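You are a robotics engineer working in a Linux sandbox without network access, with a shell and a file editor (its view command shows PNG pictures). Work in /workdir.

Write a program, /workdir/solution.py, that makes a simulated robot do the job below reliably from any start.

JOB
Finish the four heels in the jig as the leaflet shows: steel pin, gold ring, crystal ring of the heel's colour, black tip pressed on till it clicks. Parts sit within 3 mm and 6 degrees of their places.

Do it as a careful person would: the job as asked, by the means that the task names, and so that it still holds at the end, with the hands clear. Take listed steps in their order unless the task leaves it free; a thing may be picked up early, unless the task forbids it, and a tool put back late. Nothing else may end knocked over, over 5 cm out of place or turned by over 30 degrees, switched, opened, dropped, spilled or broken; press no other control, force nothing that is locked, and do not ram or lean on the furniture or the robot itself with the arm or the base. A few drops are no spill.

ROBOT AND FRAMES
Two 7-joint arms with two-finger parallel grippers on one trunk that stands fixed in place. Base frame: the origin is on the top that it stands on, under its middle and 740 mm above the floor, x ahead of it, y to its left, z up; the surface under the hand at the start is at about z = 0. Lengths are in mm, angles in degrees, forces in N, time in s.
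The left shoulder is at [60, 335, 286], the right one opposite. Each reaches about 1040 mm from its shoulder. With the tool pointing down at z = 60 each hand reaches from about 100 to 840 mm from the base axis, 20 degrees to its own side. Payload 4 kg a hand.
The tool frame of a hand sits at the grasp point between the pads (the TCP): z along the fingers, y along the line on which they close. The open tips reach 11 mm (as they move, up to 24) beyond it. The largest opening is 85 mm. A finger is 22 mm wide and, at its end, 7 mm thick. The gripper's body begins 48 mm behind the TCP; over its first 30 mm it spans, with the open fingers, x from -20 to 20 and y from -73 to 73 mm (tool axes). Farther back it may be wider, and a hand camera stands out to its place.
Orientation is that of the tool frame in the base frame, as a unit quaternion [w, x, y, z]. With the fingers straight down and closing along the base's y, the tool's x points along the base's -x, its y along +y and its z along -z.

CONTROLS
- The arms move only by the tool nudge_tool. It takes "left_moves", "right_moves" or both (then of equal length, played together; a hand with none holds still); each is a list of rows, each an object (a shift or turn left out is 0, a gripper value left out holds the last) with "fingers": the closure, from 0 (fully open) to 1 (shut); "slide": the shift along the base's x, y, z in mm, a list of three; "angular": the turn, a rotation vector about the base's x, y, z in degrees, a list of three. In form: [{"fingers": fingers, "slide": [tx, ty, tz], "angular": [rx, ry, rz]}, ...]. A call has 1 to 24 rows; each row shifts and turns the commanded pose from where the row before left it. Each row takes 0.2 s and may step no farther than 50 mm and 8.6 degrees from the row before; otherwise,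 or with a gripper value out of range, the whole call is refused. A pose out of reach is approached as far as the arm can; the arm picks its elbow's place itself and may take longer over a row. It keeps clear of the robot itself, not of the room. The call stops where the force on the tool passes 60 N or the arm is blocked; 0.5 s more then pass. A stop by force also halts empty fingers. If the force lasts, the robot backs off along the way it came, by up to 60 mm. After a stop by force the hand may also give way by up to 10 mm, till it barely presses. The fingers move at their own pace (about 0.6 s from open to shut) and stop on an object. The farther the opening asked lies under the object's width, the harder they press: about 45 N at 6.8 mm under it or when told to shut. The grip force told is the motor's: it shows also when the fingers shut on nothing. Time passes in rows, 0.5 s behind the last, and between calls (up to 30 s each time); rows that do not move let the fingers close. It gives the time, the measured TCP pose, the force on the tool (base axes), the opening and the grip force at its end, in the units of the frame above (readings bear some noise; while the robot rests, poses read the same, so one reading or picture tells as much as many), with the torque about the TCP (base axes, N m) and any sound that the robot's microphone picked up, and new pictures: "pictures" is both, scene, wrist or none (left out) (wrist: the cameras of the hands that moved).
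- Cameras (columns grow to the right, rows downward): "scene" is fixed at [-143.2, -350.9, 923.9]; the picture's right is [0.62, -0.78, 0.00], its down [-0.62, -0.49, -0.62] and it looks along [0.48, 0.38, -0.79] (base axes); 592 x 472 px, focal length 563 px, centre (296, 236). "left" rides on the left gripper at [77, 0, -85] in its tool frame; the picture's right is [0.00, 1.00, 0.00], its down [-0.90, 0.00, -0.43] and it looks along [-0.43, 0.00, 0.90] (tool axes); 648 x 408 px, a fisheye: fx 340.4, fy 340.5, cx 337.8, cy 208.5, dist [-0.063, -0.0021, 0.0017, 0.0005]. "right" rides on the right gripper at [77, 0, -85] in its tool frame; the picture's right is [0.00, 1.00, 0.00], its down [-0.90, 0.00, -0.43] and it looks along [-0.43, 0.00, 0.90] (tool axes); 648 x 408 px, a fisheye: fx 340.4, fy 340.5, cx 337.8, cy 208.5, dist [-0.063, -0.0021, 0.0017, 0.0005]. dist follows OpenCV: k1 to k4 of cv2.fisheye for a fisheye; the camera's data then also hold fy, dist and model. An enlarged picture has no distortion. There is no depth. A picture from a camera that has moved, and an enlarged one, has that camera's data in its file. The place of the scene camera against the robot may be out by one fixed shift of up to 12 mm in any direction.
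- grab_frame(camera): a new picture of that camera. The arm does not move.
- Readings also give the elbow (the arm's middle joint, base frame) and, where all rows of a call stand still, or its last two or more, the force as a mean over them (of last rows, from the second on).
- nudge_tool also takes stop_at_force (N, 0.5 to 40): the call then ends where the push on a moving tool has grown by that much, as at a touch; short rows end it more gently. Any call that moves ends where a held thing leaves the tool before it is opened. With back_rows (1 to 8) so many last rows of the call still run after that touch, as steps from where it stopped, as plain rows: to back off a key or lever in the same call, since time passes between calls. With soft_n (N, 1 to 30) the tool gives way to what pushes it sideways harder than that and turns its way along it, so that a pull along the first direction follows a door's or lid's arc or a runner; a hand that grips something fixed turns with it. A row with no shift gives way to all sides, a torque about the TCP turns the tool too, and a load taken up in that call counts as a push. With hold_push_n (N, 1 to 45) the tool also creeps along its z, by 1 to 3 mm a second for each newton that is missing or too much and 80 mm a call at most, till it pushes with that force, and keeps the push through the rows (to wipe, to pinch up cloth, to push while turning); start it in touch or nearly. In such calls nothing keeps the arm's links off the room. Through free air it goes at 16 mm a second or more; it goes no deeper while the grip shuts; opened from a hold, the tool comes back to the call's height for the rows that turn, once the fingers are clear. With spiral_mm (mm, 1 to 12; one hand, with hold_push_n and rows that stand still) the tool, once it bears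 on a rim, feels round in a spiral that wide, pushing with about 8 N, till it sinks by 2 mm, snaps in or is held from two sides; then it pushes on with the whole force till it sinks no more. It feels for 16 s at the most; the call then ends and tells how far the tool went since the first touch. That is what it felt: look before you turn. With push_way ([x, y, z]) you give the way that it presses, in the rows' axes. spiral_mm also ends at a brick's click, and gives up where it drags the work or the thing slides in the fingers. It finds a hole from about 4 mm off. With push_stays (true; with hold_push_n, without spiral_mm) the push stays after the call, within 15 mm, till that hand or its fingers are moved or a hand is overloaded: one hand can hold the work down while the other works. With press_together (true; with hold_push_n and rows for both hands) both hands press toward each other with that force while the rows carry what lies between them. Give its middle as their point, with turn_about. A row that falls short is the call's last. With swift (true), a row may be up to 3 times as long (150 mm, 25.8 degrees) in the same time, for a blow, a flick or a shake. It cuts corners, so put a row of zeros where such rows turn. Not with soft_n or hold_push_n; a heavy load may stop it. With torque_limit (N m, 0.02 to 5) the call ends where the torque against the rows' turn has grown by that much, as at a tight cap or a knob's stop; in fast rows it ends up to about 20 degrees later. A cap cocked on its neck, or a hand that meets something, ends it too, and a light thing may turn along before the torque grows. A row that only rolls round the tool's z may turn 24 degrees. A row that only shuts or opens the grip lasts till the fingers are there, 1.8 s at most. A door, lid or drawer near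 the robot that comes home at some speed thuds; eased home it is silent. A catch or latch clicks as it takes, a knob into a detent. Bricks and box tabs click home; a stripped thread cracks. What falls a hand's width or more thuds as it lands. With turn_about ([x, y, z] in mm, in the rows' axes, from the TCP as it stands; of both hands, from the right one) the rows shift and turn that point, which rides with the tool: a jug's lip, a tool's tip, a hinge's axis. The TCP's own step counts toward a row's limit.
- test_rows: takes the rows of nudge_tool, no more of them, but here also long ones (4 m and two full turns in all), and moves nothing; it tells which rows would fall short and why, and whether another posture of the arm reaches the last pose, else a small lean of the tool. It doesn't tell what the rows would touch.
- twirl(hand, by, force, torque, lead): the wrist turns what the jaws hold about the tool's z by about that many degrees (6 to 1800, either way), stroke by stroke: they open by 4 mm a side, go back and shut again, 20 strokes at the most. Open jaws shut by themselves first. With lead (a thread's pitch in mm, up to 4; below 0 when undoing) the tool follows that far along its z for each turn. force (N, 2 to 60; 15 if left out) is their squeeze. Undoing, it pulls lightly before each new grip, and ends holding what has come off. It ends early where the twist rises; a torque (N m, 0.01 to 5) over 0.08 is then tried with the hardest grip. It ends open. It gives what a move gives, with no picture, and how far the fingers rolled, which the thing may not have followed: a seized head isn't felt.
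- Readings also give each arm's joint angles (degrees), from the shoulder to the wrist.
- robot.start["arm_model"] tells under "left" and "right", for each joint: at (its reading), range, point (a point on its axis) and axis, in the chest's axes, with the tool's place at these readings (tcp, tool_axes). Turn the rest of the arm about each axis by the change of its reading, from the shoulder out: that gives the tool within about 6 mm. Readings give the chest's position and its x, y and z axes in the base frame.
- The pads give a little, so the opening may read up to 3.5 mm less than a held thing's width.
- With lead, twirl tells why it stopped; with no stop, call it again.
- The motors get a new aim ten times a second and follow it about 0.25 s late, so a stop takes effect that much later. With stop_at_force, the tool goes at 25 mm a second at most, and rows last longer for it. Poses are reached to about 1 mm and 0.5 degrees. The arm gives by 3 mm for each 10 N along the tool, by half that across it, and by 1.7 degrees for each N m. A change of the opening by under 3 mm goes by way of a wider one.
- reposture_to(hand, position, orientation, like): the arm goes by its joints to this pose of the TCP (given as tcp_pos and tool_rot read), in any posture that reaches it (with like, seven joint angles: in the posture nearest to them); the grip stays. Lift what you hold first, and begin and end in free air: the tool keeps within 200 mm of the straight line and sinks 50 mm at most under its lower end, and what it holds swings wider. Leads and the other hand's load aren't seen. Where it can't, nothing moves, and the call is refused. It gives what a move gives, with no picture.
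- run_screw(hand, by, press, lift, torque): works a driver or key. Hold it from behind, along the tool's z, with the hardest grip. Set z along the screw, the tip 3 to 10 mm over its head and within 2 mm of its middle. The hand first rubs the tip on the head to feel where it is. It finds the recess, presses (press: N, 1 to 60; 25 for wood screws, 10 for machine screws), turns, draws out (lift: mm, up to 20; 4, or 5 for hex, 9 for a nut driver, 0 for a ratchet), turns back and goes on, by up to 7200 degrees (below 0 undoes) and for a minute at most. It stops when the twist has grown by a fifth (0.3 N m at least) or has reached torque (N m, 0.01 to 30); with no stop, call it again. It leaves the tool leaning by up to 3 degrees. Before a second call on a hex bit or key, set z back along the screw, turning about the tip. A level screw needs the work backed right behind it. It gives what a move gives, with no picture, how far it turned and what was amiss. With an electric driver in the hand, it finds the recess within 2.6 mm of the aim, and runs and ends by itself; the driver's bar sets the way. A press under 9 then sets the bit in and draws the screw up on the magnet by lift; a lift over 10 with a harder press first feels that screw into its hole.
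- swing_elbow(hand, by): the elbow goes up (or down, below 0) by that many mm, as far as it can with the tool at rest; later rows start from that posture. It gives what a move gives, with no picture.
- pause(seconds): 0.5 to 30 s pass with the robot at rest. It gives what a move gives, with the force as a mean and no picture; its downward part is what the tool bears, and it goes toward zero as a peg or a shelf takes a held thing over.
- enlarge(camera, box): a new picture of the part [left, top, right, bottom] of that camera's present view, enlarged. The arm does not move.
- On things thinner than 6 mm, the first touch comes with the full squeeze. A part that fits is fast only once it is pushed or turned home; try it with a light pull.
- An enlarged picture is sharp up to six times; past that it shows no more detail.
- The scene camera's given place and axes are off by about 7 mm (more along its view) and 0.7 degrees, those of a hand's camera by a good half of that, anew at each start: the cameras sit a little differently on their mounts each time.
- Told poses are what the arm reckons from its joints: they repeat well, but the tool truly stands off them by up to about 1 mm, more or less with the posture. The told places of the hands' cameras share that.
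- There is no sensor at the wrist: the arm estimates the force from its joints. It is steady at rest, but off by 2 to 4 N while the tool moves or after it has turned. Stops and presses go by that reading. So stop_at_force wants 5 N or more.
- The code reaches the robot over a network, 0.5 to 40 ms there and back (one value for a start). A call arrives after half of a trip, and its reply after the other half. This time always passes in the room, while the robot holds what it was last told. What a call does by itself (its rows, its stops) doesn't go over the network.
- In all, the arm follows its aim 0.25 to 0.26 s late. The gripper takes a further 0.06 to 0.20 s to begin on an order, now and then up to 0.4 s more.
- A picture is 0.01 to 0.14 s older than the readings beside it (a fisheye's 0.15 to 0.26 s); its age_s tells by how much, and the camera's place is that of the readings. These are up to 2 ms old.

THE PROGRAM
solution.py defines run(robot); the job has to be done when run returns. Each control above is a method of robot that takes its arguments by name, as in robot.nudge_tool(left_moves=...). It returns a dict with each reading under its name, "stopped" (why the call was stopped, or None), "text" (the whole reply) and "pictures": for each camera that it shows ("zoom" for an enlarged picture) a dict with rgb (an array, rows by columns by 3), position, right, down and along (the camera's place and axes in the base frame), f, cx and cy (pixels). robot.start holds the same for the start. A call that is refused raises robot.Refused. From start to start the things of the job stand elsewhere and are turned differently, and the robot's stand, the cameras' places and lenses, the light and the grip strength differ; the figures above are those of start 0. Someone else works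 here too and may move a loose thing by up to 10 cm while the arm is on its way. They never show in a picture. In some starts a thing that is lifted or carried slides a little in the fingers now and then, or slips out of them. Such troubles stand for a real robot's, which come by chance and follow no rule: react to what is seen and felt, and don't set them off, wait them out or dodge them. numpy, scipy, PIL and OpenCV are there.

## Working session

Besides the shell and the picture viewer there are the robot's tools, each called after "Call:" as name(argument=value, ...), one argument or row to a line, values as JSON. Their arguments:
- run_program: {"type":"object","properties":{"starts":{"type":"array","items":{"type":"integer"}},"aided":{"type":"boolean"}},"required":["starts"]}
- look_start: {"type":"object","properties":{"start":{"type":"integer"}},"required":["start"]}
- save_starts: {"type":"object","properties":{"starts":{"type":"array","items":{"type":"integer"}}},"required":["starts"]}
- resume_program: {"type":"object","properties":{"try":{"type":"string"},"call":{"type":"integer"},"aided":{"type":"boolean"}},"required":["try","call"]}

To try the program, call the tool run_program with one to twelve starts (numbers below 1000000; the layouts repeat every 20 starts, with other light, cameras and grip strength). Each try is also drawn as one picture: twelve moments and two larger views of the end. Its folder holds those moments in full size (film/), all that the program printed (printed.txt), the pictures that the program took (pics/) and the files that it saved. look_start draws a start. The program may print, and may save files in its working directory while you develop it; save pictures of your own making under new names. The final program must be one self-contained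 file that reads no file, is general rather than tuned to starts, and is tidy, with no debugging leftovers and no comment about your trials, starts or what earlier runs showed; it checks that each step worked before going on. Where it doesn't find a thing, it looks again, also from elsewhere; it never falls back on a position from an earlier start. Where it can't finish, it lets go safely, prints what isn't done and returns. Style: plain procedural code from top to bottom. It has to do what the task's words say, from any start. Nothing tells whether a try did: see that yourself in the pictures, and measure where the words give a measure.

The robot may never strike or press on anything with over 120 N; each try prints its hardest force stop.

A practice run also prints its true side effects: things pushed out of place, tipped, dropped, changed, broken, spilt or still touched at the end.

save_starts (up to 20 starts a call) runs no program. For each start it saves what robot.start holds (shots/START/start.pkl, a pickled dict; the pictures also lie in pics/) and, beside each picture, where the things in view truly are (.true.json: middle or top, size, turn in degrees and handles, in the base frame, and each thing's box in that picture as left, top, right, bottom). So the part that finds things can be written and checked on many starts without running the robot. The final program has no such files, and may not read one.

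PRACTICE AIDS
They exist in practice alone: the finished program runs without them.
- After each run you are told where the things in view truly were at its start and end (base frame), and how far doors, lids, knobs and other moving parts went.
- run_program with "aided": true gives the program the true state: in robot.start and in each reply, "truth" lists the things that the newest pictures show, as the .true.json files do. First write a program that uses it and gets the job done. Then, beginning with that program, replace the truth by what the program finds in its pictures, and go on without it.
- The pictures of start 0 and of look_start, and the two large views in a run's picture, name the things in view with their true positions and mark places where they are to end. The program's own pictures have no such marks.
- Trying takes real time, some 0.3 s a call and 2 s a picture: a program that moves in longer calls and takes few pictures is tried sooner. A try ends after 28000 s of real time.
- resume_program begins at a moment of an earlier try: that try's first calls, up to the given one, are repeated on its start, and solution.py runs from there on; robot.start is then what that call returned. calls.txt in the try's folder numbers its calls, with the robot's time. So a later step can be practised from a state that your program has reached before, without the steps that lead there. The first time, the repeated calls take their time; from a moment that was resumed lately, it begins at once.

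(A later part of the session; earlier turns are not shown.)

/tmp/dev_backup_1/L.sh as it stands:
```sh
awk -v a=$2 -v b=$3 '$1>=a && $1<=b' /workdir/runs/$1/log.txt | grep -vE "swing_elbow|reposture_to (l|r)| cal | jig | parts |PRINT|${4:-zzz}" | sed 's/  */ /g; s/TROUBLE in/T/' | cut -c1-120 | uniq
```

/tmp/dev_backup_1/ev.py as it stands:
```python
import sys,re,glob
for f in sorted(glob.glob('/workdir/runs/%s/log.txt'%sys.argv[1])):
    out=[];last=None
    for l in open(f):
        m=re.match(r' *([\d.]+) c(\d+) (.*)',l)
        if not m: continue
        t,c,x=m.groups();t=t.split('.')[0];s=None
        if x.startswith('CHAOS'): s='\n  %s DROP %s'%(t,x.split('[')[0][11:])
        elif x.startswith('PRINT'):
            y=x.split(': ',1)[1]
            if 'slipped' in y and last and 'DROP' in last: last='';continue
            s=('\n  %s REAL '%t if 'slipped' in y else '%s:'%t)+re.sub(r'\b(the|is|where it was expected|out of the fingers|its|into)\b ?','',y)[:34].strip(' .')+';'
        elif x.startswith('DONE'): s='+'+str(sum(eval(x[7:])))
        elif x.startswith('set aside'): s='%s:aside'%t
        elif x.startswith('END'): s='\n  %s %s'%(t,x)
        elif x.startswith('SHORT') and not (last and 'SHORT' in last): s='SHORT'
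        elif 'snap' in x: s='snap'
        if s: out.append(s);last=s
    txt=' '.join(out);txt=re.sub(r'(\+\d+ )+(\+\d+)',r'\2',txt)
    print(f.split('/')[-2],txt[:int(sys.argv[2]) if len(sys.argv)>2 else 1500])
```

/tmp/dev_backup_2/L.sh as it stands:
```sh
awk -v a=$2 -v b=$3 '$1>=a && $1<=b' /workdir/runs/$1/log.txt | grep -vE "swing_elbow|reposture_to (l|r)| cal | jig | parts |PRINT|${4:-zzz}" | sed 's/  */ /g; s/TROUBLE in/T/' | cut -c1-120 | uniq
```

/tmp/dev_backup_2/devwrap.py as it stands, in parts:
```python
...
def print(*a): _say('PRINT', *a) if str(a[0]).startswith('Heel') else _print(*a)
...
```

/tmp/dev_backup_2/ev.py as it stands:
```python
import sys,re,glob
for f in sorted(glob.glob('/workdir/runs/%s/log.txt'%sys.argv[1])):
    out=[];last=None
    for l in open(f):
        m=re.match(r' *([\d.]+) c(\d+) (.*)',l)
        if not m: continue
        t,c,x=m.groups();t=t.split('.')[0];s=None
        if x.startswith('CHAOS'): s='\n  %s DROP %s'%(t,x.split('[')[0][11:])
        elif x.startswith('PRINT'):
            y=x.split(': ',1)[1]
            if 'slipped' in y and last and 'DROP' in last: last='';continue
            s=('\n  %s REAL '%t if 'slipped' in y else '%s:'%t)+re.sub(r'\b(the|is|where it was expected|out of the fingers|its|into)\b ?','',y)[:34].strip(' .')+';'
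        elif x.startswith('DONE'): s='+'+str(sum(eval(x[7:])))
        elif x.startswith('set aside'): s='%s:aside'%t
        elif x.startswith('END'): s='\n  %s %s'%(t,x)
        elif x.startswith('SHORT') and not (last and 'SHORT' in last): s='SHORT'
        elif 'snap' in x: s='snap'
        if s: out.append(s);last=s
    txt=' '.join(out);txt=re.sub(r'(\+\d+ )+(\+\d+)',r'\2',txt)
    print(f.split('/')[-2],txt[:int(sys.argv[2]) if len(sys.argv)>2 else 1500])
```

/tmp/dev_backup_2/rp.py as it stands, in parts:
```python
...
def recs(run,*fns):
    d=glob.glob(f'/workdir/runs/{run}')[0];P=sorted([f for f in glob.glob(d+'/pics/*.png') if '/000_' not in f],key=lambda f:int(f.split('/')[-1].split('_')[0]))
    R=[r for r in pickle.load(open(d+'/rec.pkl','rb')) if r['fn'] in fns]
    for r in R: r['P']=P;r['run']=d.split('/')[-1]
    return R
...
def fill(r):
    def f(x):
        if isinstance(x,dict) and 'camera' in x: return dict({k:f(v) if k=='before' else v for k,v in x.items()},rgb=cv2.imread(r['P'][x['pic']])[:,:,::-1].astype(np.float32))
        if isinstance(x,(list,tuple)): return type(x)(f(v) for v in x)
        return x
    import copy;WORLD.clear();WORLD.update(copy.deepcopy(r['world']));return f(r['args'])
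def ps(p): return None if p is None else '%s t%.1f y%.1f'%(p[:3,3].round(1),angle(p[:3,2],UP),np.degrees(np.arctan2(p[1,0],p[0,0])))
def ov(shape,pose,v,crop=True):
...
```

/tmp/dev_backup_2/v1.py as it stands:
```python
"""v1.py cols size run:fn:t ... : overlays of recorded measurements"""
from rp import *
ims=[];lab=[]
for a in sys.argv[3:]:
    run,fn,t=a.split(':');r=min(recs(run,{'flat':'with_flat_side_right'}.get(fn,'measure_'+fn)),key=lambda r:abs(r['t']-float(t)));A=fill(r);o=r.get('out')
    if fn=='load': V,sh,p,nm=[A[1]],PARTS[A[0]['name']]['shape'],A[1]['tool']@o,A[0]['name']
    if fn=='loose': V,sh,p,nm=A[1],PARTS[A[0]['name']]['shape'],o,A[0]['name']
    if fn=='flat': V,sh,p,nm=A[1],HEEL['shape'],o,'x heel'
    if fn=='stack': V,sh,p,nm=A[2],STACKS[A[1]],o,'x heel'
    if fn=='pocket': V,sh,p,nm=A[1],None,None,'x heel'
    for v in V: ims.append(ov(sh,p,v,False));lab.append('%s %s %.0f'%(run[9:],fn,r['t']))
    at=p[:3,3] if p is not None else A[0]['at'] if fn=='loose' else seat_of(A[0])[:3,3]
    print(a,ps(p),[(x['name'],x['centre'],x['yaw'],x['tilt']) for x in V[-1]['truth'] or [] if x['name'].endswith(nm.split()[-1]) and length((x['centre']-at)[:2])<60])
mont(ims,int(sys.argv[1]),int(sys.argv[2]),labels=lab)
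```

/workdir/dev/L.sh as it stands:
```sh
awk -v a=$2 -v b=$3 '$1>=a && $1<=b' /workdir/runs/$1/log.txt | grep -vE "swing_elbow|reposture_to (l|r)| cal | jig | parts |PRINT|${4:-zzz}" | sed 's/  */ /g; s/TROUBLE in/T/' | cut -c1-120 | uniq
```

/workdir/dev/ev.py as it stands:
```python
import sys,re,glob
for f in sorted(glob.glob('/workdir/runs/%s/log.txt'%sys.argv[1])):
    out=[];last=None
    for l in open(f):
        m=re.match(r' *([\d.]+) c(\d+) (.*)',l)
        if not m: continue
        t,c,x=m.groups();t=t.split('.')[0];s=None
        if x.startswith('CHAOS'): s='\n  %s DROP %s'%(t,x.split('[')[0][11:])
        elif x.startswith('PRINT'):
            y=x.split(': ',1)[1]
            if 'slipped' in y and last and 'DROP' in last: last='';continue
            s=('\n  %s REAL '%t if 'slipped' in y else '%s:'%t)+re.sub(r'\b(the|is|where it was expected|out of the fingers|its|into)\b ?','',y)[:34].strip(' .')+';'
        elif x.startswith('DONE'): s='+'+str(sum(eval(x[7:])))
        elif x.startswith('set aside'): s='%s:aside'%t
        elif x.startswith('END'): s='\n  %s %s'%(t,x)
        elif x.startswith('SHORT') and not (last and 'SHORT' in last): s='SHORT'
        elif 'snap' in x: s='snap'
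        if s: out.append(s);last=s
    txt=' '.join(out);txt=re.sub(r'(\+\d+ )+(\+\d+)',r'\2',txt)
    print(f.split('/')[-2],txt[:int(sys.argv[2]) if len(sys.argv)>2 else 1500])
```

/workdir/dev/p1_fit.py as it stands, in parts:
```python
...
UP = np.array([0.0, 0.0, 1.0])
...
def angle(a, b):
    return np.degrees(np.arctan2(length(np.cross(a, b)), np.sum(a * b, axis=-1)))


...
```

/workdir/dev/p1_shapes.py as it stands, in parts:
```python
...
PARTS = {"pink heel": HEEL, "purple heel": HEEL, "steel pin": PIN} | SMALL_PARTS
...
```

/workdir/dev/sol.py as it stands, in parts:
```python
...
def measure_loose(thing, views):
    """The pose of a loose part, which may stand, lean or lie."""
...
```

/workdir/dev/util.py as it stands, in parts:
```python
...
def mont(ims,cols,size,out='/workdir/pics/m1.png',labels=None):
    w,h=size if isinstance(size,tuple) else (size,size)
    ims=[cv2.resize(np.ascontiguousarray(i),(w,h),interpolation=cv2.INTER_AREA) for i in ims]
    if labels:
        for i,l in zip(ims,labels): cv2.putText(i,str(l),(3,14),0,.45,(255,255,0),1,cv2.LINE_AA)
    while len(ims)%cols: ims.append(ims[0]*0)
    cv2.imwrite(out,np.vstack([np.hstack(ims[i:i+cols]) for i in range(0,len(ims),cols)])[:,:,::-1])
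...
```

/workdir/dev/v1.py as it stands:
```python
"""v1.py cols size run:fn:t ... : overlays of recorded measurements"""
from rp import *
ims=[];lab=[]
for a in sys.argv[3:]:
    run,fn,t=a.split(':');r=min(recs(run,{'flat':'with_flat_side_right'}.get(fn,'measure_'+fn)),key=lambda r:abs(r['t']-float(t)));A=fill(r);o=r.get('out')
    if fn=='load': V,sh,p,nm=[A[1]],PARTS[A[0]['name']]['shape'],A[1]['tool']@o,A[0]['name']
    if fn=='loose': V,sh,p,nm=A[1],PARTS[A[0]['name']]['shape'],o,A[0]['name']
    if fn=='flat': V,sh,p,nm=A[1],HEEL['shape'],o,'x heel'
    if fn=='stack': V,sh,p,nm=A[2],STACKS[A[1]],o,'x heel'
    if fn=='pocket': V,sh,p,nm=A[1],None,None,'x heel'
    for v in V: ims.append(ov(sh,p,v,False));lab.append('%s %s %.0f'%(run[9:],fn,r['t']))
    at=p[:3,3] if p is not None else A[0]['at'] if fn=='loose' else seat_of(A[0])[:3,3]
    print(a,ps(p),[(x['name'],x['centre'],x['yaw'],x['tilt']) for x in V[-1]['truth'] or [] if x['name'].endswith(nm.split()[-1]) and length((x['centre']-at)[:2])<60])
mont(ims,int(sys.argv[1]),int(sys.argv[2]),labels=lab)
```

Call:
run_program(
  starts=[40,44,45,46,47,48,50,51,52,53,55,56],
)

```text
start 40: the program ran to its end; ended at 976 s after 659 calls; force stops 0; side effects: none; picture: runs/021_start40/film.png
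truly, at the start (base frame, mm): heel jig middle [445.0, 70.0, 19.0], turned -90.0 degrees; pink heel middle [410.0, 386.0, 42.0], turned -148.0 degrees; steel heel pin middle [480.0, -145.0, 39.0], turned -90.0 degrees; gold ring middle [271.0, 147.0, 13.0], turned -165.0 degrees; pink crystal ring middle [191.0, 149.0, 4.0], turned -154.0 degrees; pink heel middle [316.0, 456.0, 42.0], turned -9.0 degrees; steel heel pin middle [480.0, -185.0, 39.0], turned -90.0 degrees; gold ring middle [251.0, -312.0, 13.0], turned 54.0 degrees; pink crystal ring middle [303.0, 53.0, 13.0], turned 151.0 degrees; purple heel middle [545.0, 297.0, 42.0], turned 180.0 degrees; steel heel pin middle [480.0, -225.0, 39.0], turned -90.0 degrees; gold ring middle [356.0, 85.0, 13.0], turned -70.0 degrees; purple crystal ring middle [306.0, -3.0, 13.0], turned 75.0 degrees; purple heel middle [272.0, 236.0, 42.0], turned -114.0 degrees; steel heel pin middle [480.0, -265.0, 39.0], turned -90.0 degrees; gold ring middle [208.0, -148.0, 13.0], turned 89.0 degrees
truly, at the end (base frame, mm): heel jig middle [445.0, 70.0, 19.0], turned -90.0 degrees; pink heel middle [450.0, 179.0, 54.0], turned -91.0 degrees; steel heel pin middle [452.0, 179.0, 85.0], turned -90.0 degrees; gold ring middle [451.0, 179.0, 90.0], turned -172.0 degrees; pink crystal ring middle [452.0, 107.0, 98.0], turned -156.0 degrees; pink heel middle [450.0, 107.0, 54.0], turned -90.0 degrees; steel heel pin middle [452.0, 107.0, 85.0], turned -91.0 degrees; gold ring middle [452.0, -38.0, 90.0], turned 42.0 degrees; pink crystal ring middle [452.0, 179.0, 98.0], turned 151.0 degrees; purple heel middle [450.0, 34.0, 54.0], turned -90.0 degrees; steel heel pin middle [452.0, 34.0, 85.0], turned -90.0 degrees; gold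 ring middle [452.0, 107.0, 90.0], turned -70.0 degrees; purple crystal ring middle [452.0, 34.0, 98.0], turned 75.0 degrees; purple heel middle [449.0, -38.0, 54.0], turned -90.0 degrees; steel heel pin middle [452.0, -38.0, 85.0], turned -91.0 degrees; gold ring middle [452.0, 34.0, 90.0], turned 99.0 degrees

start 44: the program ran to its end; ended at 1023 s after 681 calls; force stops 0; side effects: none; picture: runs/021_start44/film.png
truly, at the start (base frame, mm): heel jig middle [395.0, 320.0, 19.0], turned -90.0 degrees; pink heel middle [136.0, 409.0, 38.0], turned 56.0 degrees; steel heel pin middle [430.0, 105.0, 39.0], turned -90.0 degrees; gold ring middle [511.0, -24.0, 13.0], turned -177.0 degrees; pink crystal ring middle [269.0, 295.0, 13.0], turned -167.0 degrees; pink heel middle [491.0, 365.0, 42.0], turned 138.0 degrees; steel heel pin middle [430.0, 65.0, 39.0], turned -90.0 degrees; gold ring middle [171.0, 333.0, 13.0], turned -62.0 degrees; pink crystal ring middle [247.0, -74.0, 13.0], turned -59.0 degrees; purple heel middle [384.0, 624.0, 42.0], turned 71.0 degrees; steel heel pin middle [430.0, 25.0, 39.0], turned -90.0 degrees; gold ring middle [292.0, 47.0, 13.0], turned -100.0 degrees; purple crystal ring middle [164.0, 124.0, 13.0], turned -110.0 degrees; purple heel middle [233.0, 646.0, 42.0], turned -122.0 degrees; steel heel pin middle [430.0, -15.0, 39.0], turned -90.0 degrees; gold ring middle [296.0, -30.0, 13.0], turned 18.0 degrees
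truly, at the end (base frame, mm): heel jig middle [395.0, 320.0, 19.0], turned -90.0 degrees; pink heel middle [400.0, 356.0, 54.0], turned -90.0 degrees; gold ring middle [402.0, 356.0, 90.0], turned 171.0 degrees; pink crystal ring middle [400.0, 428.0, 98.0], turned 158.0 degrees; pink heel middle [399.0, 428.0, 54.0], turned -90.0 degrees; gold ring middle [402.0, 212.0, 90.0], turned -62.0 degrees; pink crystal ring middle [402.0, 356.0, 98.0], turned -9.0 degrees; purple heel middle [400.0, 283.0, 54.0], turned -90.0 degrees; gold ring middle [400.0, 428.0, 90.0], turned -60.0 degrees; purple crystal ring middle [402.0, 284.0, 98.0], turned -100.0 degrees; purple heel middle [400.0, 212.0, 54.0], turned -90.0 degrees; gold ring middle [402.0, 283.0, 90.0], turned 38.0 degrees; purple crystal ring middle [402.0, 212.0, 98.0], turned -157.0 degrees; black heel tip middle [402.0, 283.0, 108.0], turned -166.0 degrees; black heel tip middle [402.0, 212.0, 108.0], turned 31.0 degrees; black heel tip middle [401.0, 428.0, 108.0], turned 46.0 degrees

start 45: the program ran to its end; ended at 1130 s after 740 calls; force stops 0; side effects: none; picture: runs/021_start45/film.png
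truly, at the start (base frame, mm): heel jig middle [218.0, 395.0, 19.0], turned 89.0 degrees; pink heel middle [425.0, 579.0, 42.0], turned -14.0 degrees; steel heel pin middle [480.0, 55.0, 39.0], turned -90.0 degrees; gold ring middle [455.0, 211.0, 13.0], turned -67.0 degrees; pink crystal ring middle [536.0, 270.0, 13.0], turned 152.0 degrees; pink heel middle [443.0, 421.0, 42.0], turned 88.0 degrees; steel heel pin middle [480.0, 15.0, 39.0], turned -90.0 degrees; gold ring middle [459.0, -146.0, 13.0], turned 84.0 degrees; pink crystal ring middle [336.0, -121.0, 13.0], turned -114.0 degrees; purple heel middle [499.0, 587.0, 42.0], turned -41.0 degrees; steel heel pin middle [480.0, -25.0, 39.0], turned -90.0 degrees; gold ring middle [302.0, 244.0, 13.0], turned 65.0 degrees; purple crystal ring middle [218.0, 121.0, 13.0], turned -95.0 degrees; purple heel middle [332.0, 381.0, 42.0], turned 29.0 degrees; steel heel pin middle [480.0, -65.0, 39.0], turned -90.0 degrees; gold ring middle [361.0, -162.0, 13.0], turned 93.0 degrees
truly, at the end (base frame, mm): heel jig middle [218.0, 395.0, 19.0], turned 89.0 degrees; pink heel middle [213.0, 359.0, 53.0], turned 88.0 degrees; gold ring middle [210.0, 287.0, 90.0], turned -66.0 degrees; pink crystal ring middle [210.0, 287.0, 98.0], turned -179.0 degrees; pink heel middle [212.0, 287.0, 53.0], turned 89.0 degrees; gold ring middle [212.0, 359.0, 90.0], turned 113.0 degrees; pink crystal ring middle [212.0, 359.0, 98.0], turned -104.0 degrees; purple heel middle [216.0, 503.0, 53.0], turned 89.0 degrees; gold ring middle [212.0, 432.0, 90.0], turned 15.0 degrees; purple crystal ring middle [214.0, 503.0, 98.0], turned -154.0 degrees; purple heel middle [214.0, 432.0, 53.0], turned 89.0 degrees; gold ring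 middle [214.0, 502.0, 90.0], turned 147.0 degrees; purple crystal ring middle [212.0, 432.0, 98.0], turned -14.0 degrees; black heel tip middle [210.0, 287.0, 108.0], turned -69.0 degrees; black heel tip middle [212.0, 432.0, 108.0], turned 128.0 degrees; black heel tip middle [211.0, 359.0, 108.0], turned -23.0 degrees

start 46: the program ran to its end; ended at 1669 s after 989 calls; force stops 0; side effects: none; picture: runs/021_start46/film.png
truly, at the start (base frame, mm): heel jig middle [469.0, 165.0, 19.0], turned 104.0 degrees; pink heel middle [354.0, 562.0, 42.0], turned -117.0 degrees; steel heel pin middle [480.0, -45.0, 39.0], turned -90.0 degrees; gold ring middle [189.0, 177.0, 4.0], turned 78.0 degrees; pink crystal ring middle [359.0, 32.0, 13.0], turned 111.0 degrees; pink heel middle [349.0, 169.0, 42.0], turned 88.0 degrees; steel heel pin middle [480.0, -85.0, 39.0], turned -90.0 degrees; gold ring middle [458.0, -240.0, 13.0], turned -6.0 degrees; pink crystal ring middle [285.0, -117.0, 13.0], turned -109.0 degrees; purple heel middle [281.0, 185.0, 42.0], turned 67.0 degrees; steel heel pin middle [480.0, -125.0, 39.0], turned -90.0 degrees; gold ring middle [271.0, -183.0, 13.0], turned -3.0 degrees; purple crystal ring middle [227.0, -48.0, 13.0], turned -62.0 degrees; purple heel middle [254.0, 374.0, 42.0], turned 106.0 degrees; steel heel pin middle [480.0, -165.0, 39.0], turned -90.0 degrees; gold ring middle [234.0, -124.0, 13.0], turned -170.0 degrees
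truly, at the end (base frame, mm): heel jig middle [469.0, 165.0, 19.0], turned 104.0 degrees; pink heel middle [474.0, 130.0, 54.0], turned 104.0 degrees; gold ring middle [438.0, 268.0, 90.0], turned 28.0 degrees; pink crystal ring middle [488.0, 59.0, 98.0], turned 111.0 degrees; pink heel middle [490.0, 60.0, 54.0], turned 104.0 degrees; gold ring middle [455.0, 198.0, 90.0], turned 61.0 degrees; pink crystal ring middle [472.0, 129.0, 98.0], turned -89.0 degrees; purple heel middle [440.0, 269.0, 54.0], turned 103.0 degrees; gold ring middle [488.0, 59.0, 90.0], turned 28.0 degrees; purple crystal ring middle [455.0, 199.0, 98.0], turned -41.0 degrees; purple heel middle [457.0, 199.0, 54.0], turned 103.0 degrees; steel heel pin middle [438.0, 268.0, 85.0], turned -60.0 degrees; gold ring middle [472.0, 129.0, 90.0], turned -160.0 degrees; purple crystal ring middle [438.0, 268.0, 98.0], turned 107.0 degrees; black heel tip middle [488.0, 59.0, 108.0], turned -19.0 degrees; black heel tip middle [438.0, 268.0, 108.0], turned -170.0 degrees

start 47: the program ran to its end; ended at 1372 s after 857 calls; force stops 0; side effects: none; picture: runs/021_start47/film.png
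truly, at the start (base frame, mm): heel jig middle [395.0, 120.0, 19.0], turned -90.0 degrees; pink heel middle [472.0, 388.0, 42.0], turned 70.0 degrees; steel heel pin middle [430.0, -95.0, 39.0], turned -90.0 degrees; gold ring middle [178.0, 177.0, 13.0], turned -69.0 degrees; pink crystal ring middle [309.0, 157.0, 13.0], turned -105.0 degrees; pink heel middle [497.0, 172.0, 42.0], turned -82.0 degrees; steel heel pin middle [430.0, -135.0, 39.0], turned -90.0 degrees; gold ring middle [295.0, -82.0, 13.0], turned 88.0 degrees; pink crystal ring middle [489.0, -177.0, 13.0], turned -67.0 degrees; purple heel middle [282.0, 360.0, 42.0], turned 0.0 degrees; steel heel pin middle [430.0, -175.0, 39.0], turned -90.0 degrees; gold ring middle [201.0, -310.0, 13.0], turned -111.0 degrees; purple crystal ring middle [519.0, -69.0, 13.0], turned 121.0 degrees; purple heel middle [253.0, 171.0, 42.0], turned 40.0 degrees; steel heel pin middle [430.0, -215.0, 39.0], turned -90.0 degrees; gold ring middle [135.0, -52.0, 4.0], turned 109.0 degrees
truly, at the end (base frame, mm): heel jig middle [395.0, 120.0, 19.0], turned -90.0 degrees; pink heel middle [399.0, 228.0, 54.0], turned -90.0 degrees; gold ring middle [401.0, 85.0, 90.0], turned -62.0 degrees; pink crystal ring middle [400.0, 228.0, 98.0], turned -95.0 degrees; pink heel middle [399.0, 157.0, 54.0], turned -91.0 degrees; pink crystal ring middle [401.0, 157.0, 98.0], turned -28.0 degrees; purple heel middle [399.0, 85.0, 54.0], turned -90.0 degrees; purple crystal ring middle [401.0, 85.0, 98.0], turned 121.0 degrees; purple heel middle [399.0, 13.0, 54.0], turned -90.0 degrees; gold ring middle [400.0, 228.0, 90.0], turned 44.0 degrees; black heel tip middle [401.0, 13.0, 108.0], turned 151.0 degrees; black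 heel tip middle [401.0, 85.0, 108.0], turned 168.0 degrees; black heel tip middle [401.0, 157.0, 108.0], turned 156.0 degrees; black heel tip middle [401.0, 228.0, 108.0], turned -41.0 degrees; folded teal t-shirt middle [334.0, -532.0, 29.0], turned -89.0 degrees; folded teal t-shirt middle [341.0, -529.0, 9.0], turned -91.0 degrees

start 48: the program ran to its end; ended at 1008 s after 680 calls; force stops 0; side effects: none; picture: runs/021_start48/film.png
truly, at the start (base frame, mm): heel jig middle [458.0, 268.0, 19.0], turned -105.0 degrees; pink heel middle [309.0, 420.0, 42.0], turned -158.0 degrees; steel heel pin middle [480.0, 55.0, 39.0], turned -90.0 degrees; gold ring middle [573.0, 113.0, 13.0], turned 117.0 degrees; pink crystal ring middle [235.0, 184.0, 13.0], turned 65.0 degrees; pink heel middle [235.0, 604.0, 42.0], turned 13.0 degrees; steel heel pin middle [480.0, 15.0, 39.0], turned -90.0 degrees; gold ring middle [463.0, -123.0, 13.0], turned -168.0 degrees; pink crystal ring middle [297.0, 151.0, 13.0], turned 151.0 degrees; purple heel middle [229.0, 348.0, 42.0], turned 11.0 degrees; steel heel pin middle [480.0, -25.0, 39.0], turned -90.0 degrees; gold ring middle [573.0, -5.0, 13.0], turned 40.0 degrees; purple crystal ring middle [224.0, -118.0, 13.0], turned 156.0 degrees; purple heel middle [302.0, 617.0, 42.0], turned 33.0 degrees; steel heel pin middle [480.0, -65.0, 39.0], turned -90.0 degrees; gold ring middle [302.0, -174.0, 13.0], turned -23.0 degrees
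truly, at the end (base frame, mm): heel jig middle [458.0, 268.0, 19.0], turned -105.0 degrees; pink heel middle [472.0, 302.0, 54.0], turned -105.0 degrees; gold ring middle [456.0, 231.0, 90.0], turned 112.0 degrees; pink heel middle [490.0, 371.0, 54.0], turned -105.0 degrees; gold ring middle [491.0, 370.0, 90.0], turned -159.0 degrees; pink crystal ring middle [492.0, 370.0, 98.0], turned 150.0 degrees; purple heel middle [453.0, 232.0, 54.0], turned -106.0 degrees; gold ring middle [474.0, 301.0, 90.0], turned 61.0 degrees; purple crystal ring middle [437.0, 163.0, 98.0], turned 66.0 degrees; purple heel middle [435.0, 163.0, 54.0], turned -105.0 degrees; steel heel pin middle [437.0, 163.0, 85.0], turned -97.0 degrees; gold ring middle [437.0, 163.0, 90.0], turned -23.0 degrees; purple crystal ring middle [455.0, 232.0, 98.0], turned 75.0 degrees; black heel tip middle [455.0, 232.0, 108.0], turned 57.0 degrees; black heel tip middle [492.0, 371.0, 108.0], turned 120.0 degrees; black heel tip middle [437.0, 163.0, 108.0], turned 136.0 degrees

start 50: the program ran to its end; ended at 1045 s after 688 calls; force stops 0; side effects: none; picture: runs/021_start50/film.png
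truly, at the start (base frame, mm): heel jig middle [445.0, 170.0, 19.0], turned -90.0 degrees; pink heel middle [306.0, 235.0, 42.0], turned -104.0 degrees; steel heel pin middle [480.0, -45.0, 39.0], turned -90.0 degrees; gold ring middle [250.0, 98.0, 13.0], turned 146.0 degrees; pink crystal ring middle [576.0, -128.0, 13.0], turned 19.0 degrees; pink heel middle [252.0, 542.0, 42.0], turned 172.0 degrees; steel heel pin middle [480.0, -85.0, 39.0], turned -90.0 degrees; gold ring middle [348.0, 83.0, 13.0], turned 38.0 degrees; pink crystal ring middle [199.0, 45.0, 9.0], turned 179.0 degrees; purple heel middle [513.0, 501.0, 42.0], turned 145.0 degrees; steel heel pin middle [480.0, -125.0, 39.0], turned -90.0 degrees; gold ring middle [549.0, -193.0, 13.0], turned 101.0 degrees; purple crystal ring middle [288.0, -31.0, 13.0], turned -122.0 degrees; purple heel middle [269.0, 408.0, 42.0], turned -164.0 degrees; steel heel pin middle [480.0, -165.0, 39.0], turned -90.0 degrees; gold ring middle [193.0, -85.0, 4.0], turned 19.0 degrees
truly, at the end (base frame, mm): heel jig middle [445.0, 170.0, 19.0], turned -90.0 degrees; pink heel middle [449.0, 279.0, 54.0], turned -90.0 degrees; gold ring middle [452.0, 63.0, 90.0], turned 145.0 degrees; pink crystal ring middle [452.0, 279.0, 98.0], turned 48.0 degrees; pink heel middle [449.0, 207.0, 54.0], turned -90.0 degrees; steel heel pin middle [451.0, 207.0, 85.0], turned -92.0 degrees; gold ring middle [452.0, 279.0, 90.0], turned 57.0 degrees; pink crystal ring middle [452.0, 207.0, 98.0], turned 118.0 degrees; purple heel middle [450.0, 63.0, 54.0], turned -89.0 degrees; steel heel pin middle [451.0, 134.0, 85.0], turned -89.0 degrees; gold ring middle [451.0, 134.0, 90.0], turned 139.0 degrees; purple crystal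 ring middle [451.0, 134.0, 98.0], turned -124.0 degrees; purple heel middle [449.0, 134.0, 54.0], turned -91.0 degrees; steel heel pin middle [452.0, 63.0, 85.0], turned -90.0 degrees; gold ring middle [451.0, 208.0, 90.0], turned 51.0 degrees; purple crystal ring middle [451.0, 63.0, 98.0], turned -180.0 degrees

start 51: the program ran to its end; ended at 1072 s after 688 calls; force stops 0; side effects: none; picture: runs/021_start51/film.png
truly, at the start (base frame, mm): heel jig middle [445.0, 170.0, 19.0], turned -90.0 degrees; pink heel middle [246.0, 246.0, 42.0], turned 96.0 degrees; steel heel pin middle [480.0, -45.0, 39.0], turned -90.0 degrees; gold ring middle [362.0, 81.0, 13.0], turned -179.0 degrees; pink crystal ring middle [288.0, 139.0, 13.0], turned 168.0 degrees; pink heel middle [511.0, 534.0, 42.0], turned 157.0 degrees; steel heel pin middle [480.0, -85.0, 39.0], turned -90.0 degrees; gold ring middle [535.0, -166.0, 13.0], turned -102.0 degrees; pink crystal ring middle [543.0, 104.0, 13.0], turned 79.0 degrees; purple heel middle [345.0, 521.0, 42.0], turned 86.0 degrees; steel heel pin middle [480.0, -125.0, 39.0], turned -90.0 degrees; gold ring middle [191.0, -130.0, 4.0], turned 98.0 degrees; purple crystal ring middle [217.0, 55.0, 13.0], turned 164.0 degrees; purple heel middle [253.0, 328.0, 42.0], turned 24.0 degrees; steel heel pin middle [480.0, -165.0, 39.0], turned -90.0 degrees; gold ring middle [208.0, -191.0, 13.0], turned -126.0 degrees
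truly, at the end (base frame, mm): heel jig middle [445.0, 170.0, 19.0], turned -90.0 degrees; pink heel middle [450.0, 207.0, 54.0], turned -90.0 degrees; gold ring middle [451.0, 134.0, 90.0], turned -173.0 degrees; pink crystal ring middle [451.0, 279.0, 98.0], turned -161.0 degrees; pink heel middle [449.0, 278.0, 54.0], turned -90.0 degrees; steel heel pin middle [452.0, 207.0, 85.0], turned -89.0 degrees; gold ring middle [452.0, 279.0, 90.0], turned -142.0 degrees; pink crystal ring middle [452.0, 207.0, 98.0], turned 90.0 degrees; purple heel middle [449.0, 62.0, 54.0], turned -90.0 degrees; steel heel pin middle [451.0, 135.0, 85.0], turned -82.0 degrees; gold ring middle [452.0, 62.0, 90.0], turned 139.0 degrees; purple crystal ring middle [452.0, 62.0, 98.0], turned -176.0 degrees; purple heel middle [449.0, 135.0, 54.0], turned -90.0 degrees; steel heel pin middle [452.0, 62.0, 85.0], turned -92.0 degrees; gold ring middle [451.0, 207.0, 90.0], turned -166.0 degrees; purple crystal ring middle [451.0, 135.0, 98.0], turned 10.0 degrees

start 52: the program ran to its end; ended at 936 s after 640 calls; force stops 0; side effects: none; picture: runs/021_start52/film.png
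truly, at the start (base frame, mm): heel jig middle [395.0, 220.0, 19.0], turned -90.0 degrees; pink heel middle [176.0, 289.0, 42.0], turned -158.0 degrees; steel heel pin middle [430.0, 5.0, 39.0], turned -90.0 degrees; gold ring middle [321.0, -208.0, 13.0], turned 78.0 degrees; pink crystal ring middle [222.0, 182.0, 13.0], turned -89.0 degrees; pink heel middle [335.0, 472.0, 42.0], turned -61.0 degrees; steel heel pin middle [430.0, -35.0, 39.0], turned -90.0 degrees; gold ring middle [367.0, -176.0, 13.0], turned -163.0 degrees; pink crystal ring middle [410.0, -199.0, 13.0], turned -52.0 degrees; purple heel middle [307.0, 267.0, 42.0], turned 26.0 degrees; steel heel pin middle [430.0, -75.0, 39.0], turned -90.0 degrees; gold ring middle [274.0, -130.0, 13.0], turned 58.0 degrees; purple crystal ring middle [345.0, -140.0, 13.0], turned 77.0 degrees; purple heel middle [232.0, 368.0, 42.0], turned -116.0 degrees; steel heel pin middle [430.0, -115.0, 39.0], turned -90.0 degrees; gold ring middle [161.0, 18.0, 13.0], turned 63.0 degrees
truly, at the end (base frame, mm): heel jig middle [395.0, 220.0, 19.0], turned -90.0 degrees; pink heel middle [399.0, 257.0, 54.0], turned -90.0 degrees; steel heel pin middle [402.0, 329.0, 85.0], turned -6.0 degrees; pink crystal ring middle [401.0, 256.0, 98.0], turned -95.0 degrees; pink heel middle [400.0, 329.0, 54.0], turned -90.0 degrees; steel heel pin middle [401.0, 257.0, 85.0], turned -91.0 degrees; gold ring middle [402.0, 184.0, 90.0], turned -163.0 degrees; pink crystal ring middle [402.0, 328.0, 98.0], turned -73.0 degrees; purple heel middle [399.0, 113.0, 54.0], turned -90.0 degrees; steel heel pin middle [401.0, 184.0, 85.0], turned -81.0 degrees; purple crystal ring middle [402.0, 113.0, 98.0], turned 81.0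 degrees; purple heel middle [399.0, 184.0, 54.0], turned -89.0 degrees; steel heel pin middle [401.0, 113.0, 85.0], turned -90.0 degrees; gold ring middle [402.0, 113.0, 90.0], turned 63.0 degrees; purple crystal ring middle [402.0, 184.0, 98.0], turned -68.0 degrees; black heel tip middle [401.0, 113.0, 108.0], turned -70.0 degrees

start 53: the program ran to its end; ended at 963 s after 670 calls; force stops 0; side effects: none; picture: runs/021_start53/film.png
truly, at the start (base frame, mm): heel jig middle [383.0, 284.0, 19.0], turned 3.0 degrees; pink heel middle [531.0, 564.0, 42.0], turned -125.0 degrees; steel heel pin middle [480.0, 55.0, 39.0], turned -90.0 degrees; gold ring middle [283.0, 203.0, 13.0], turned -79.0 degrees; pink crystal ring middle [359.0, 169.0, 13.0], turned 63.0 degrees; pink heel middle [321.0, 522.0, 42.0], turned -16.0 degrees; steel heel pin middle [480.0, 15.0, 39.0], turned -90.0 degrees; gold ring middle [224.0, 60.0, 13.0], turned 115.0 degrees; pink crystal ring middle [403.0, -60.0, 13.0], turned 78.0 degrees; purple heel middle [480.0, 494.0, 42.0], turned -6.0 degrees; steel heel pin middle [480.0, -25.0, 39.0], turned -90.0 degrees; gold ring middle [555.0, -48.0, 13.0], turned 120.0 degrees; purple crystal ring middle [287.0, -174.0, 13.0], turned 98.0 degrees; purple heel middle [411.0, 509.0, 42.0], turned -105.0 degrees; steel heel pin middle [480.0, -65.0, 39.0], turned -90.0 degrees; gold ring middle [311.0, 133.0, 13.0], turned 62.0 degrees
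truly, at the end (base frame, mm): heel jig middle [383.0, 284.0, 19.0], turned 2.0 degrees; pink heel middle [346.0, 286.0, 54.0], turned 2.0 degrees; gold ring middle [346.0, 288.0, 90.0], turned -79.0 degrees; pink crystal ring middle [346.0, 289.0, 98.0], turned 64.0 degrees; pink heel middle [275.0, 283.0, 54.0], turned 2.0 degrees; gold ring middle [418.0, 292.0, 90.0], turned 64.0 degrees; pink crystal ring middle [275.0, 286.0, 98.0], turned 82.0 degrees; purple heel middle [490.0, 293.0, 54.0], turned 4.0 degrees; gold ring middle [274.0, 285.0, 90.0], turned 163.0 degrees; purple crystal ring middle [417.0, 293.0, 98.0], turned 148.0 degrees; purple heel middle [418.0, 290.0, 54.0], turned 3.0 degrees; steel heel pin middle [490.0, 295.0, 85.0], turned -93.0 degrees; gold ring middle [490.0, 295.0, 90.0], turned 21.0 degrees; purple crystal ring middle [490.0, 295.0, 98.0], turned 156.0 degrees; black heel tip middle [275.0, 285.0, 108.0], turned 116.0 degrees; black heel tip middle [418.0, 292.0, 108.0], turned -130.0 degrees

start 55: the program ran to its end; ended at 1368 s after 782 calls; force stops 0; side effects: none; picture: runs/021_start55/film.png
truly, at the start (base frame, mm): heel jig middle [301.0, 116.0, 19.0], turned -172.0 degrees; pink heel middle [517.0, 163.0, 42.0], turned 35.0 degrees; steel heel pin middle [480.0, -145.0, 39.0], turned -90.0 degrees; gold ring middle [477.0, -354.0, 13.0], turned 100.0 degrees; pink crystal ring middle [337.0, -13.0, 13.0], turned 142.0 degrees; pink heel middle [278.0, 460.0, 42.0], turned -40.0 degrees; steel heel pin middle [480.0, -185.0, 39.0], turned -90.0 degrees; gold ring middle [469.0, -45.0, 13.0], turned -64.0 degrees; pink crystal ring middle [578.0, -282.0, 13.0], turned 143.0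 degrees; purple heel middle [499.0, 231.0, 42.0], turned -30.0 degrees; steel heel pin middle [480.0, -225.0, 39.0], turned -90.0 degrees; gold ring middle [417.0, -338.0, 13.0], turned -63.0 degrees; purple crystal ring middle [355.0, -163.0, 13.0], turned -78.0 degrees; purple heel middle [228.0, 392.0, 42.0], turned 64.0 degrees; steel heel pin middle [480.0, -265.0, 39.0], turned -90.0 degrees; gold ring middle [335.0, -67.0, 13.0], turned 163.0 degrees
truly, at the end (base frame, mm): heel jig middle [301.0, 116.0, 19.0], turned -172.0 degrees; pink heel middle [409.0, 127.0, 54.0], turned -172.0 degrees; steel heel pin middle [410.0, 125.0, 85.0], turned -114.0 degrees; gold ring middle [267.0, 105.0, 90.0], turned 128.0 degrees; pink crystal ring middle [410.0, 125.0, 98.0], turned 143.0 degrees; pink heel middle [337.0, 117.0, 54.0], turned -172.0 degrees; steel heel pin middle [338.0, 115.0, 85.0], turned -90.0 degrees; gold ring middle [410.0, 125.0, 90.0], turned -55.0 degrees; pink crystal ring middle [337.0, 115.0, 98.0], turned 142.0 degrees; purple heel middle [266.0, 107.0, 54.0], turned -172.0 degrees; steel heel pin middle [266.0, 105.0, 85.0], turned -152.0 degrees; gold ring middle [338.0, 115.0, 90.0], turned -104.0 degrees; purple crystal ring middle [355.0, -163.0, 13.0], turned -78.0 degrees; purple heel middle [143.0, 419.0, 16.0], turned 81.0 degrees; steel heel pin middle [480.0, -265.0, 39.0], turned -90.0 degrees; gold ring middle [335.0, -67.0, 13.0], turned 163.0 degrees
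Not done: heel 4 lacks heel, steel pin, gold ring, crystal ring, black tip

start 56: the program ran to its end; ended at 1048 s after 705 calls; force stops 0; side effects: none; picture: runs/021_start56/film.png
truly, at the start (base frame, mm): heel jig middle [445.0, 420.0, 19.0], turned -90.0 degrees; pink heel middle [181.0, 515.0, 36.0], turned -62.0 degrees; steel heel pin middle [480.0, 205.0, 39.0], turned -90.0 degrees; gold ring middle [245.0, -9.0, 13.0], turned 140.0 degrees; pink crystal ring middle [275.0, 450.0, 13.0], turned -123.0 degrees; pink heel middle [291.0, 592.0, 42.0], turned -62.0 degrees; steel heel pin middle [480.0, 165.0, 39.0], turned -90.0 degrees; gold ring middle [360.0, 3.0, 13.0], turned -137.0 degrees; pink crystal ring middle [525.0, 129.0, 13.0], turned -4.0 degrees; purple heel middle [467.0, 812.0, 42.0], turned -14.0 degrees; steel heel pin middle [480.0, 125.0, 39.0], turned -90.0 degrees; gold ring middle [171.0, 267.0, 4.0], turned 78.0 degrees; purple crystal ring middle [452.0, 12.0, 13.0], turned 162.0 degrees; purple heel middle [455.0, 626.0, 42.0], turned -164.0 degrees; steel heel pin middle [480.0, 85.0, 39.0], turned -90.0 degrees; gold ring middle [567.0, 52.0, 13.0], turned -155.0 degrees
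truly, at the end (base frame, mm): heel jig middle [445.0, 420.0, 19.0], turned -90.0 degrees; pink heel middle [449.0, 528.0, 54.0], turned -90.0 degrees; gold ring middle [451.0, 313.0, 90.0], turned -179.0 degrees; pink crystal ring middle [451.0, 457.0, 98.0], turned -124.0 degrees; pink heel middle [450.0, 457.0, 54.0], turned -90.0 degrees; gold ring middle [451.0, 457.0, 90.0], turned -102.0 degrees; pink crystal ring middle [451.0, 528.0, 98.0], turned -4.0 degrees; purple heel middle [449.0, 312.0, 54.0], turned -90.0 degrees; gold ring middle [451.0, 385.0, 90.0], turned 8.0 degrees; purple crystal ring middle [451.0, 384.0, 98.0], turned -168.0 degrees; purple heel middle [449.0, 385.0, 54.0], turned -91.0 degrees; steel heel pin middle [451.0, 312.0, 85.0], turned -89.0 degrees; gold ring middle [451.0, 528.0, 90.0], turned -136.0 degrees; purple crystal ring middle [451.0, 312.0, 98.0], turned -174.0 degrees; black heel tip middle [452.0, 457.0, 108.0], turned 34.0 degrees; black heel tip middle [451.0, 528.0, 108.0], turned 108.0 degrees
```

```bash
cd /workdir/dev; python3 ev.py '021_*' | sed 's/ SHORT//g; s/+16 snap +17 snap +18 snap +19 snap +20/OK4/'; 
```

```text
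021_start40 OK4 
  976 END [5, 5, 5, 5] cpu 99
021_start44 +14 OK4 
  1023 END [5, 5, 5, 5] cpu 109
021_start45 +8 +10 +15 878:pocket 4 does not show as it shoul; snap +17 snap +18 snap +19 snap +20 
  1129 END [5, 5, 5, 5] cpu 114
021_start46 +2 
  241 REAL purple heel slipped; 
  439 REAL purple heel slipped; +11 914:part no longer shows at place; 1011:part no longer shows at place; 1228:gold ring does not go place; 1239:aside OK4 
  1669 END [5, 5, 5, 5] cpu 206
021_start47 +9 
  540 REAL gold ring slipped; +16 snap +17 snap +18 
  976 REAL black tip slipped; snap +19 1183:pocket 3 holds 4 parts, not 5; snap +20 
  1372 END [5, 5, 5, 5] cpu 148
021_start48 +13 OK4 
  1007 END [5, 5, 5, 5] cpu 97
021_start50 OK4 
  1044 END [5, 5, 5, 5] cpu 95
021_start51 +2 228:fingers missed purple heel; OK4 
  1072 END [5, 5, 5, 5] cpu 115
021_start52 OK4 
  935 END [5, 5, 5, 5] cpu 98
021_start53 +10 OK4 
  962 END [5, 5, 5, 5] cpu 98
021_start55 +2 
  250 REAL purple heel slipped; 336:no purple heel shows; +3 479:no purple heel in sight and in rea; 566:no purple heel in sight and in rea; 651:no purple heel in sight and in rea; 737:no purple heel in sight and in rea; 814:no purple heel in sight and in rea; +12 snap +13 snap +14 snap +15 
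  1368 END [5, 5, 5, 0] cpu 241
021_start56 +10 +11 622:fingers missed gold ring; OK4 
  1048 END [5, 5, 5, 5] cpu 122
```

```bash
cd /workdir/dev; bash L.sh 021_start55 235 480 | head -60
```

```text
 246.4 c131 grasp 16.7 39.9
 248.1 c133 * nudge_tool thud stopped in row 8 (right hand): the held thing left the tool; the commanded pose is now the
 250.5 c133 T command the purple heel slipped out of the fingers
 314.7 c168 == choose purple heel [150.8 416.9 30. ] 0.96
 314.7 c168 plan left [160.7 416.9 72.9] t135.0 y-0 lean -45 strain 0.00 cost 3.2 open 36 True 
 336.8 c176 T measure_loose no purple heel shows where it was expected
 402.0 c208 == choose purple heel [498.7 231.7 30. ] 0.94
 402.0 c208 plan left [495.3 228.4 85.2] t160.0 y45 lean 20 strain 0.00 cost 0.9 open 36 True 
 428.2 c216 loose [499. 232.6 8.9] t0.2 y-30 0.94 pic 62
 428.2 c216 plan left [497. 232. 77.7] t170.2 y15 lean 10 strain 0.16 cost 0.8 open 36 True 
 432.7 c218 again [ 0.1 -0.1 -0. ] 0.99
 443.8 c228 grasp 17.7 39.9
 455.3 c234 pocket 2 [265.9 105.5 20.8] t0.4 y-172 0.93 pic 65
 455.3 c235 load [-0.4 0.1 0.3] [-0.2 -0.1 0.2] 0.97 pic 66
 465.1 c241 push left 0.2 off [-0. -0.2] F [-0.6 0.3 0.8] w 17.7 False
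 471.6 c247 stack 2 1 [266.5 106.2 21.5] t1.1 y-172 0.88 0.78 1.0 pic 68
 471.6 c247 DONE 2 [1, 1, 1, 0]
 471.6 c247 == choose purple heel [149. 419.5 30. ] 0.97
 471.6 c247 plan left [158.9 419.5 72.9] t135.0 y-0 lean -45 strain 0.00 cost 3.2 open 36 True 
 479.8 c253 T measure_loose no purple heel shows where it was expected
 479.8 c253 T pick_up no purple heel is in sight and in reach
```

```bash
cd /workdir/dev; python3 v1.py 4 320 021_start55:loose:336 021_start55:loose:479 021_start55:loose:566 021_start55:loose:814
```

```text
021_start55:loose:336 None []
021_start55:loose:479 None []
021_start55:loose:566 None []
021_start55:loose:814 None []
```

View /workdir/pics/m1.png

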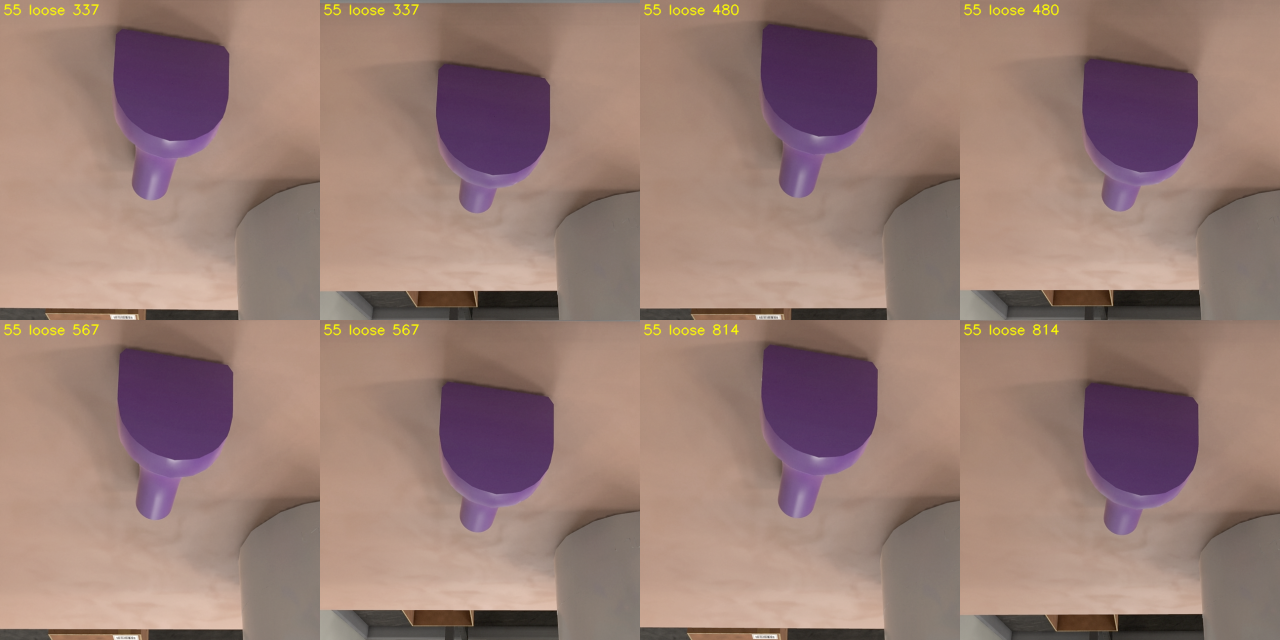

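```bash
cd /workdir/dev; cat > i1.py <<'E'
from rp import *
run,t=sys.argv[1],float(sys.argv[2])
r=min(recs(run,'measure_loose'),key=lambda r:abs(r['t']-t));thing,views=fill(r)
for v in views: print('cam',v['camera'][:3,3].round(), 'slant',angle(v['camera'][:3,3]-thing['at'],UP).round(), 'tool',ps(v['tool']))
print('between',angle(*[v['camera'][:3,3]-thing['at'] for v in views]))
rf=S.refine
def refine(shape,pose,*a,**k):
    o=rf(shape,pose,*a,**k);print('  ',ps(pose),'->',ps(o[0]),round(o[1],2));return o
S.refine=refine
try: print(ps(S.measure_loose(thing,views)))
except Trouble as e: print(e)
E
python3 i1.py 021_start55 336
```

```text
cam [293. 413. 160.] slant 48.0 tool [176.7 416.9 155.8] t134.9 y0.7
cam [277. 412. 122.] slant 54.0 tool [160.6 416.3 118.3] t135.0 y-0.4
between 6.16576463999328
   [164.9 412.    9.6] t0.0 y60.0 -> [164.  413.4   8.9] t0.2 y68.0 0.19
   [177.1 412.4  23. ] t0.0 y45.0 -> [175.5 412.5  22.3] t0.3 y45.5 0.14
   [159.1 411.9   3.3] t0.0 y75.0 -> [159.2 412.5   3.4] t0.5 y76.3 0.22
   [161.  414.1   7.6] t0.5 y-88.7 -> [162.3 413.9   9.6] t1.1 y-88.3 0.23
   [170.2 413.2  15.8] t0.5 y61.3 -> [168.8 414.6  13.7] t0.4 y61.1 0.2
   [170.2 413.2  15.8] t0.5 y76.3 -> [171.4 414.4  14.4] t0.7 y78.3 0.23
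   [184.2 412.1  22.1] t100.0 y78.0 -> [181.7 412.1  19.3] t95.4 y80.0 0.49
   [188.4 411.9  27.5] t100.0 y66.0 -> [183.3 411.9  20.7] t98.2 y63.5 0.33
   [185.9 411.2  24.6] t100.0 y68.1 -> [181.5 411.2  19.7] t95.7 y74.6 0.46
   [191.1 413.6  30.5] t100.0 y102.0 -> [186.5 412.8  23.3] t94.6 y101.0 0.33
   [193.4 415.9  33.9] t100.0 y114.0 -> [177.5 415.6  22.2] t100.4 y109.5 0.26
   [207.2 412.7  51. ] t100.0 y90.0 -> [211.1 412.6  53.4] t98.9 y88.7 0.15
   [185.9 413.2  24.3] t100.0 y87.9 -> [183.8 413.1  21.2] t96.0 y80.9 0.33
   [185.  413.7  24.4] t100.0 y168.0 -> [183.4 413.3  22. ] t98.7 y173.4 0.28
   [184.1 412.3  22.3] t95.4 y80.0 -> [181.5 412.2  19.1] t95.4 y80.0 0.49
   [184.4 412.2  22.7] t95.4 y78.6 -> [181.7 412.1  19.3] t95.4 y80.0 0.49
   [181.3 411.9  19.3] t95.4 y76.9 -> [180.9 411.2  19.2] t95.7 y74.3 0.46
no purple heel shows where it was expected
```

```bash
cd /workdir/dev; cat > i2.py <<'E'
from rp import *
run,t=sys.argv[1],float(sys.argv[2])
r=min(recs(run,'measure_loose'),key=lambda r:abs(r['t']-t));thing,views=fill(r)
rf=S.refine;O=[]
def refine(shape,pose,*a,**k):
    o=rf(shape,pose,*a,**k);O.append(o);return o
S.refine=refine
try: print(ps(S.measure_loose(thing,views)))
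except Trouble as e: print(e)
p,s=max(O,key=lambda o:o[1]);sh=PARTS[thing['name']]['shape']
ims=[ov(sh,p,v) for v in views]
for k in range(6):
    p,s=rf(sh,p,views,(8,8,8,10,10,20),(3,2,1.2,.7,.5,.5));print(ps(p),round(s,2))
ims+=[ov(sh,p,v) for v in views]
mont(ims,4,320)
E
python3 i2.py 021_start55 336
```

```text
no purple heel shows where it was expected
[174.2 412.8  13.9] t94.6 y80.1 0.47
[170.  412.4  10.8] t94.3 y79.3 0.57
[170.  412.4  10.8] t94.3 y79.3 0.57
[170.  412.4  10.8] t94.3 y79.3 0.57
[170.  412.4  10.8] t94.3 y79.3 0.57
[170.  412.4  10.8] t94.3 y79.3 0.57
```

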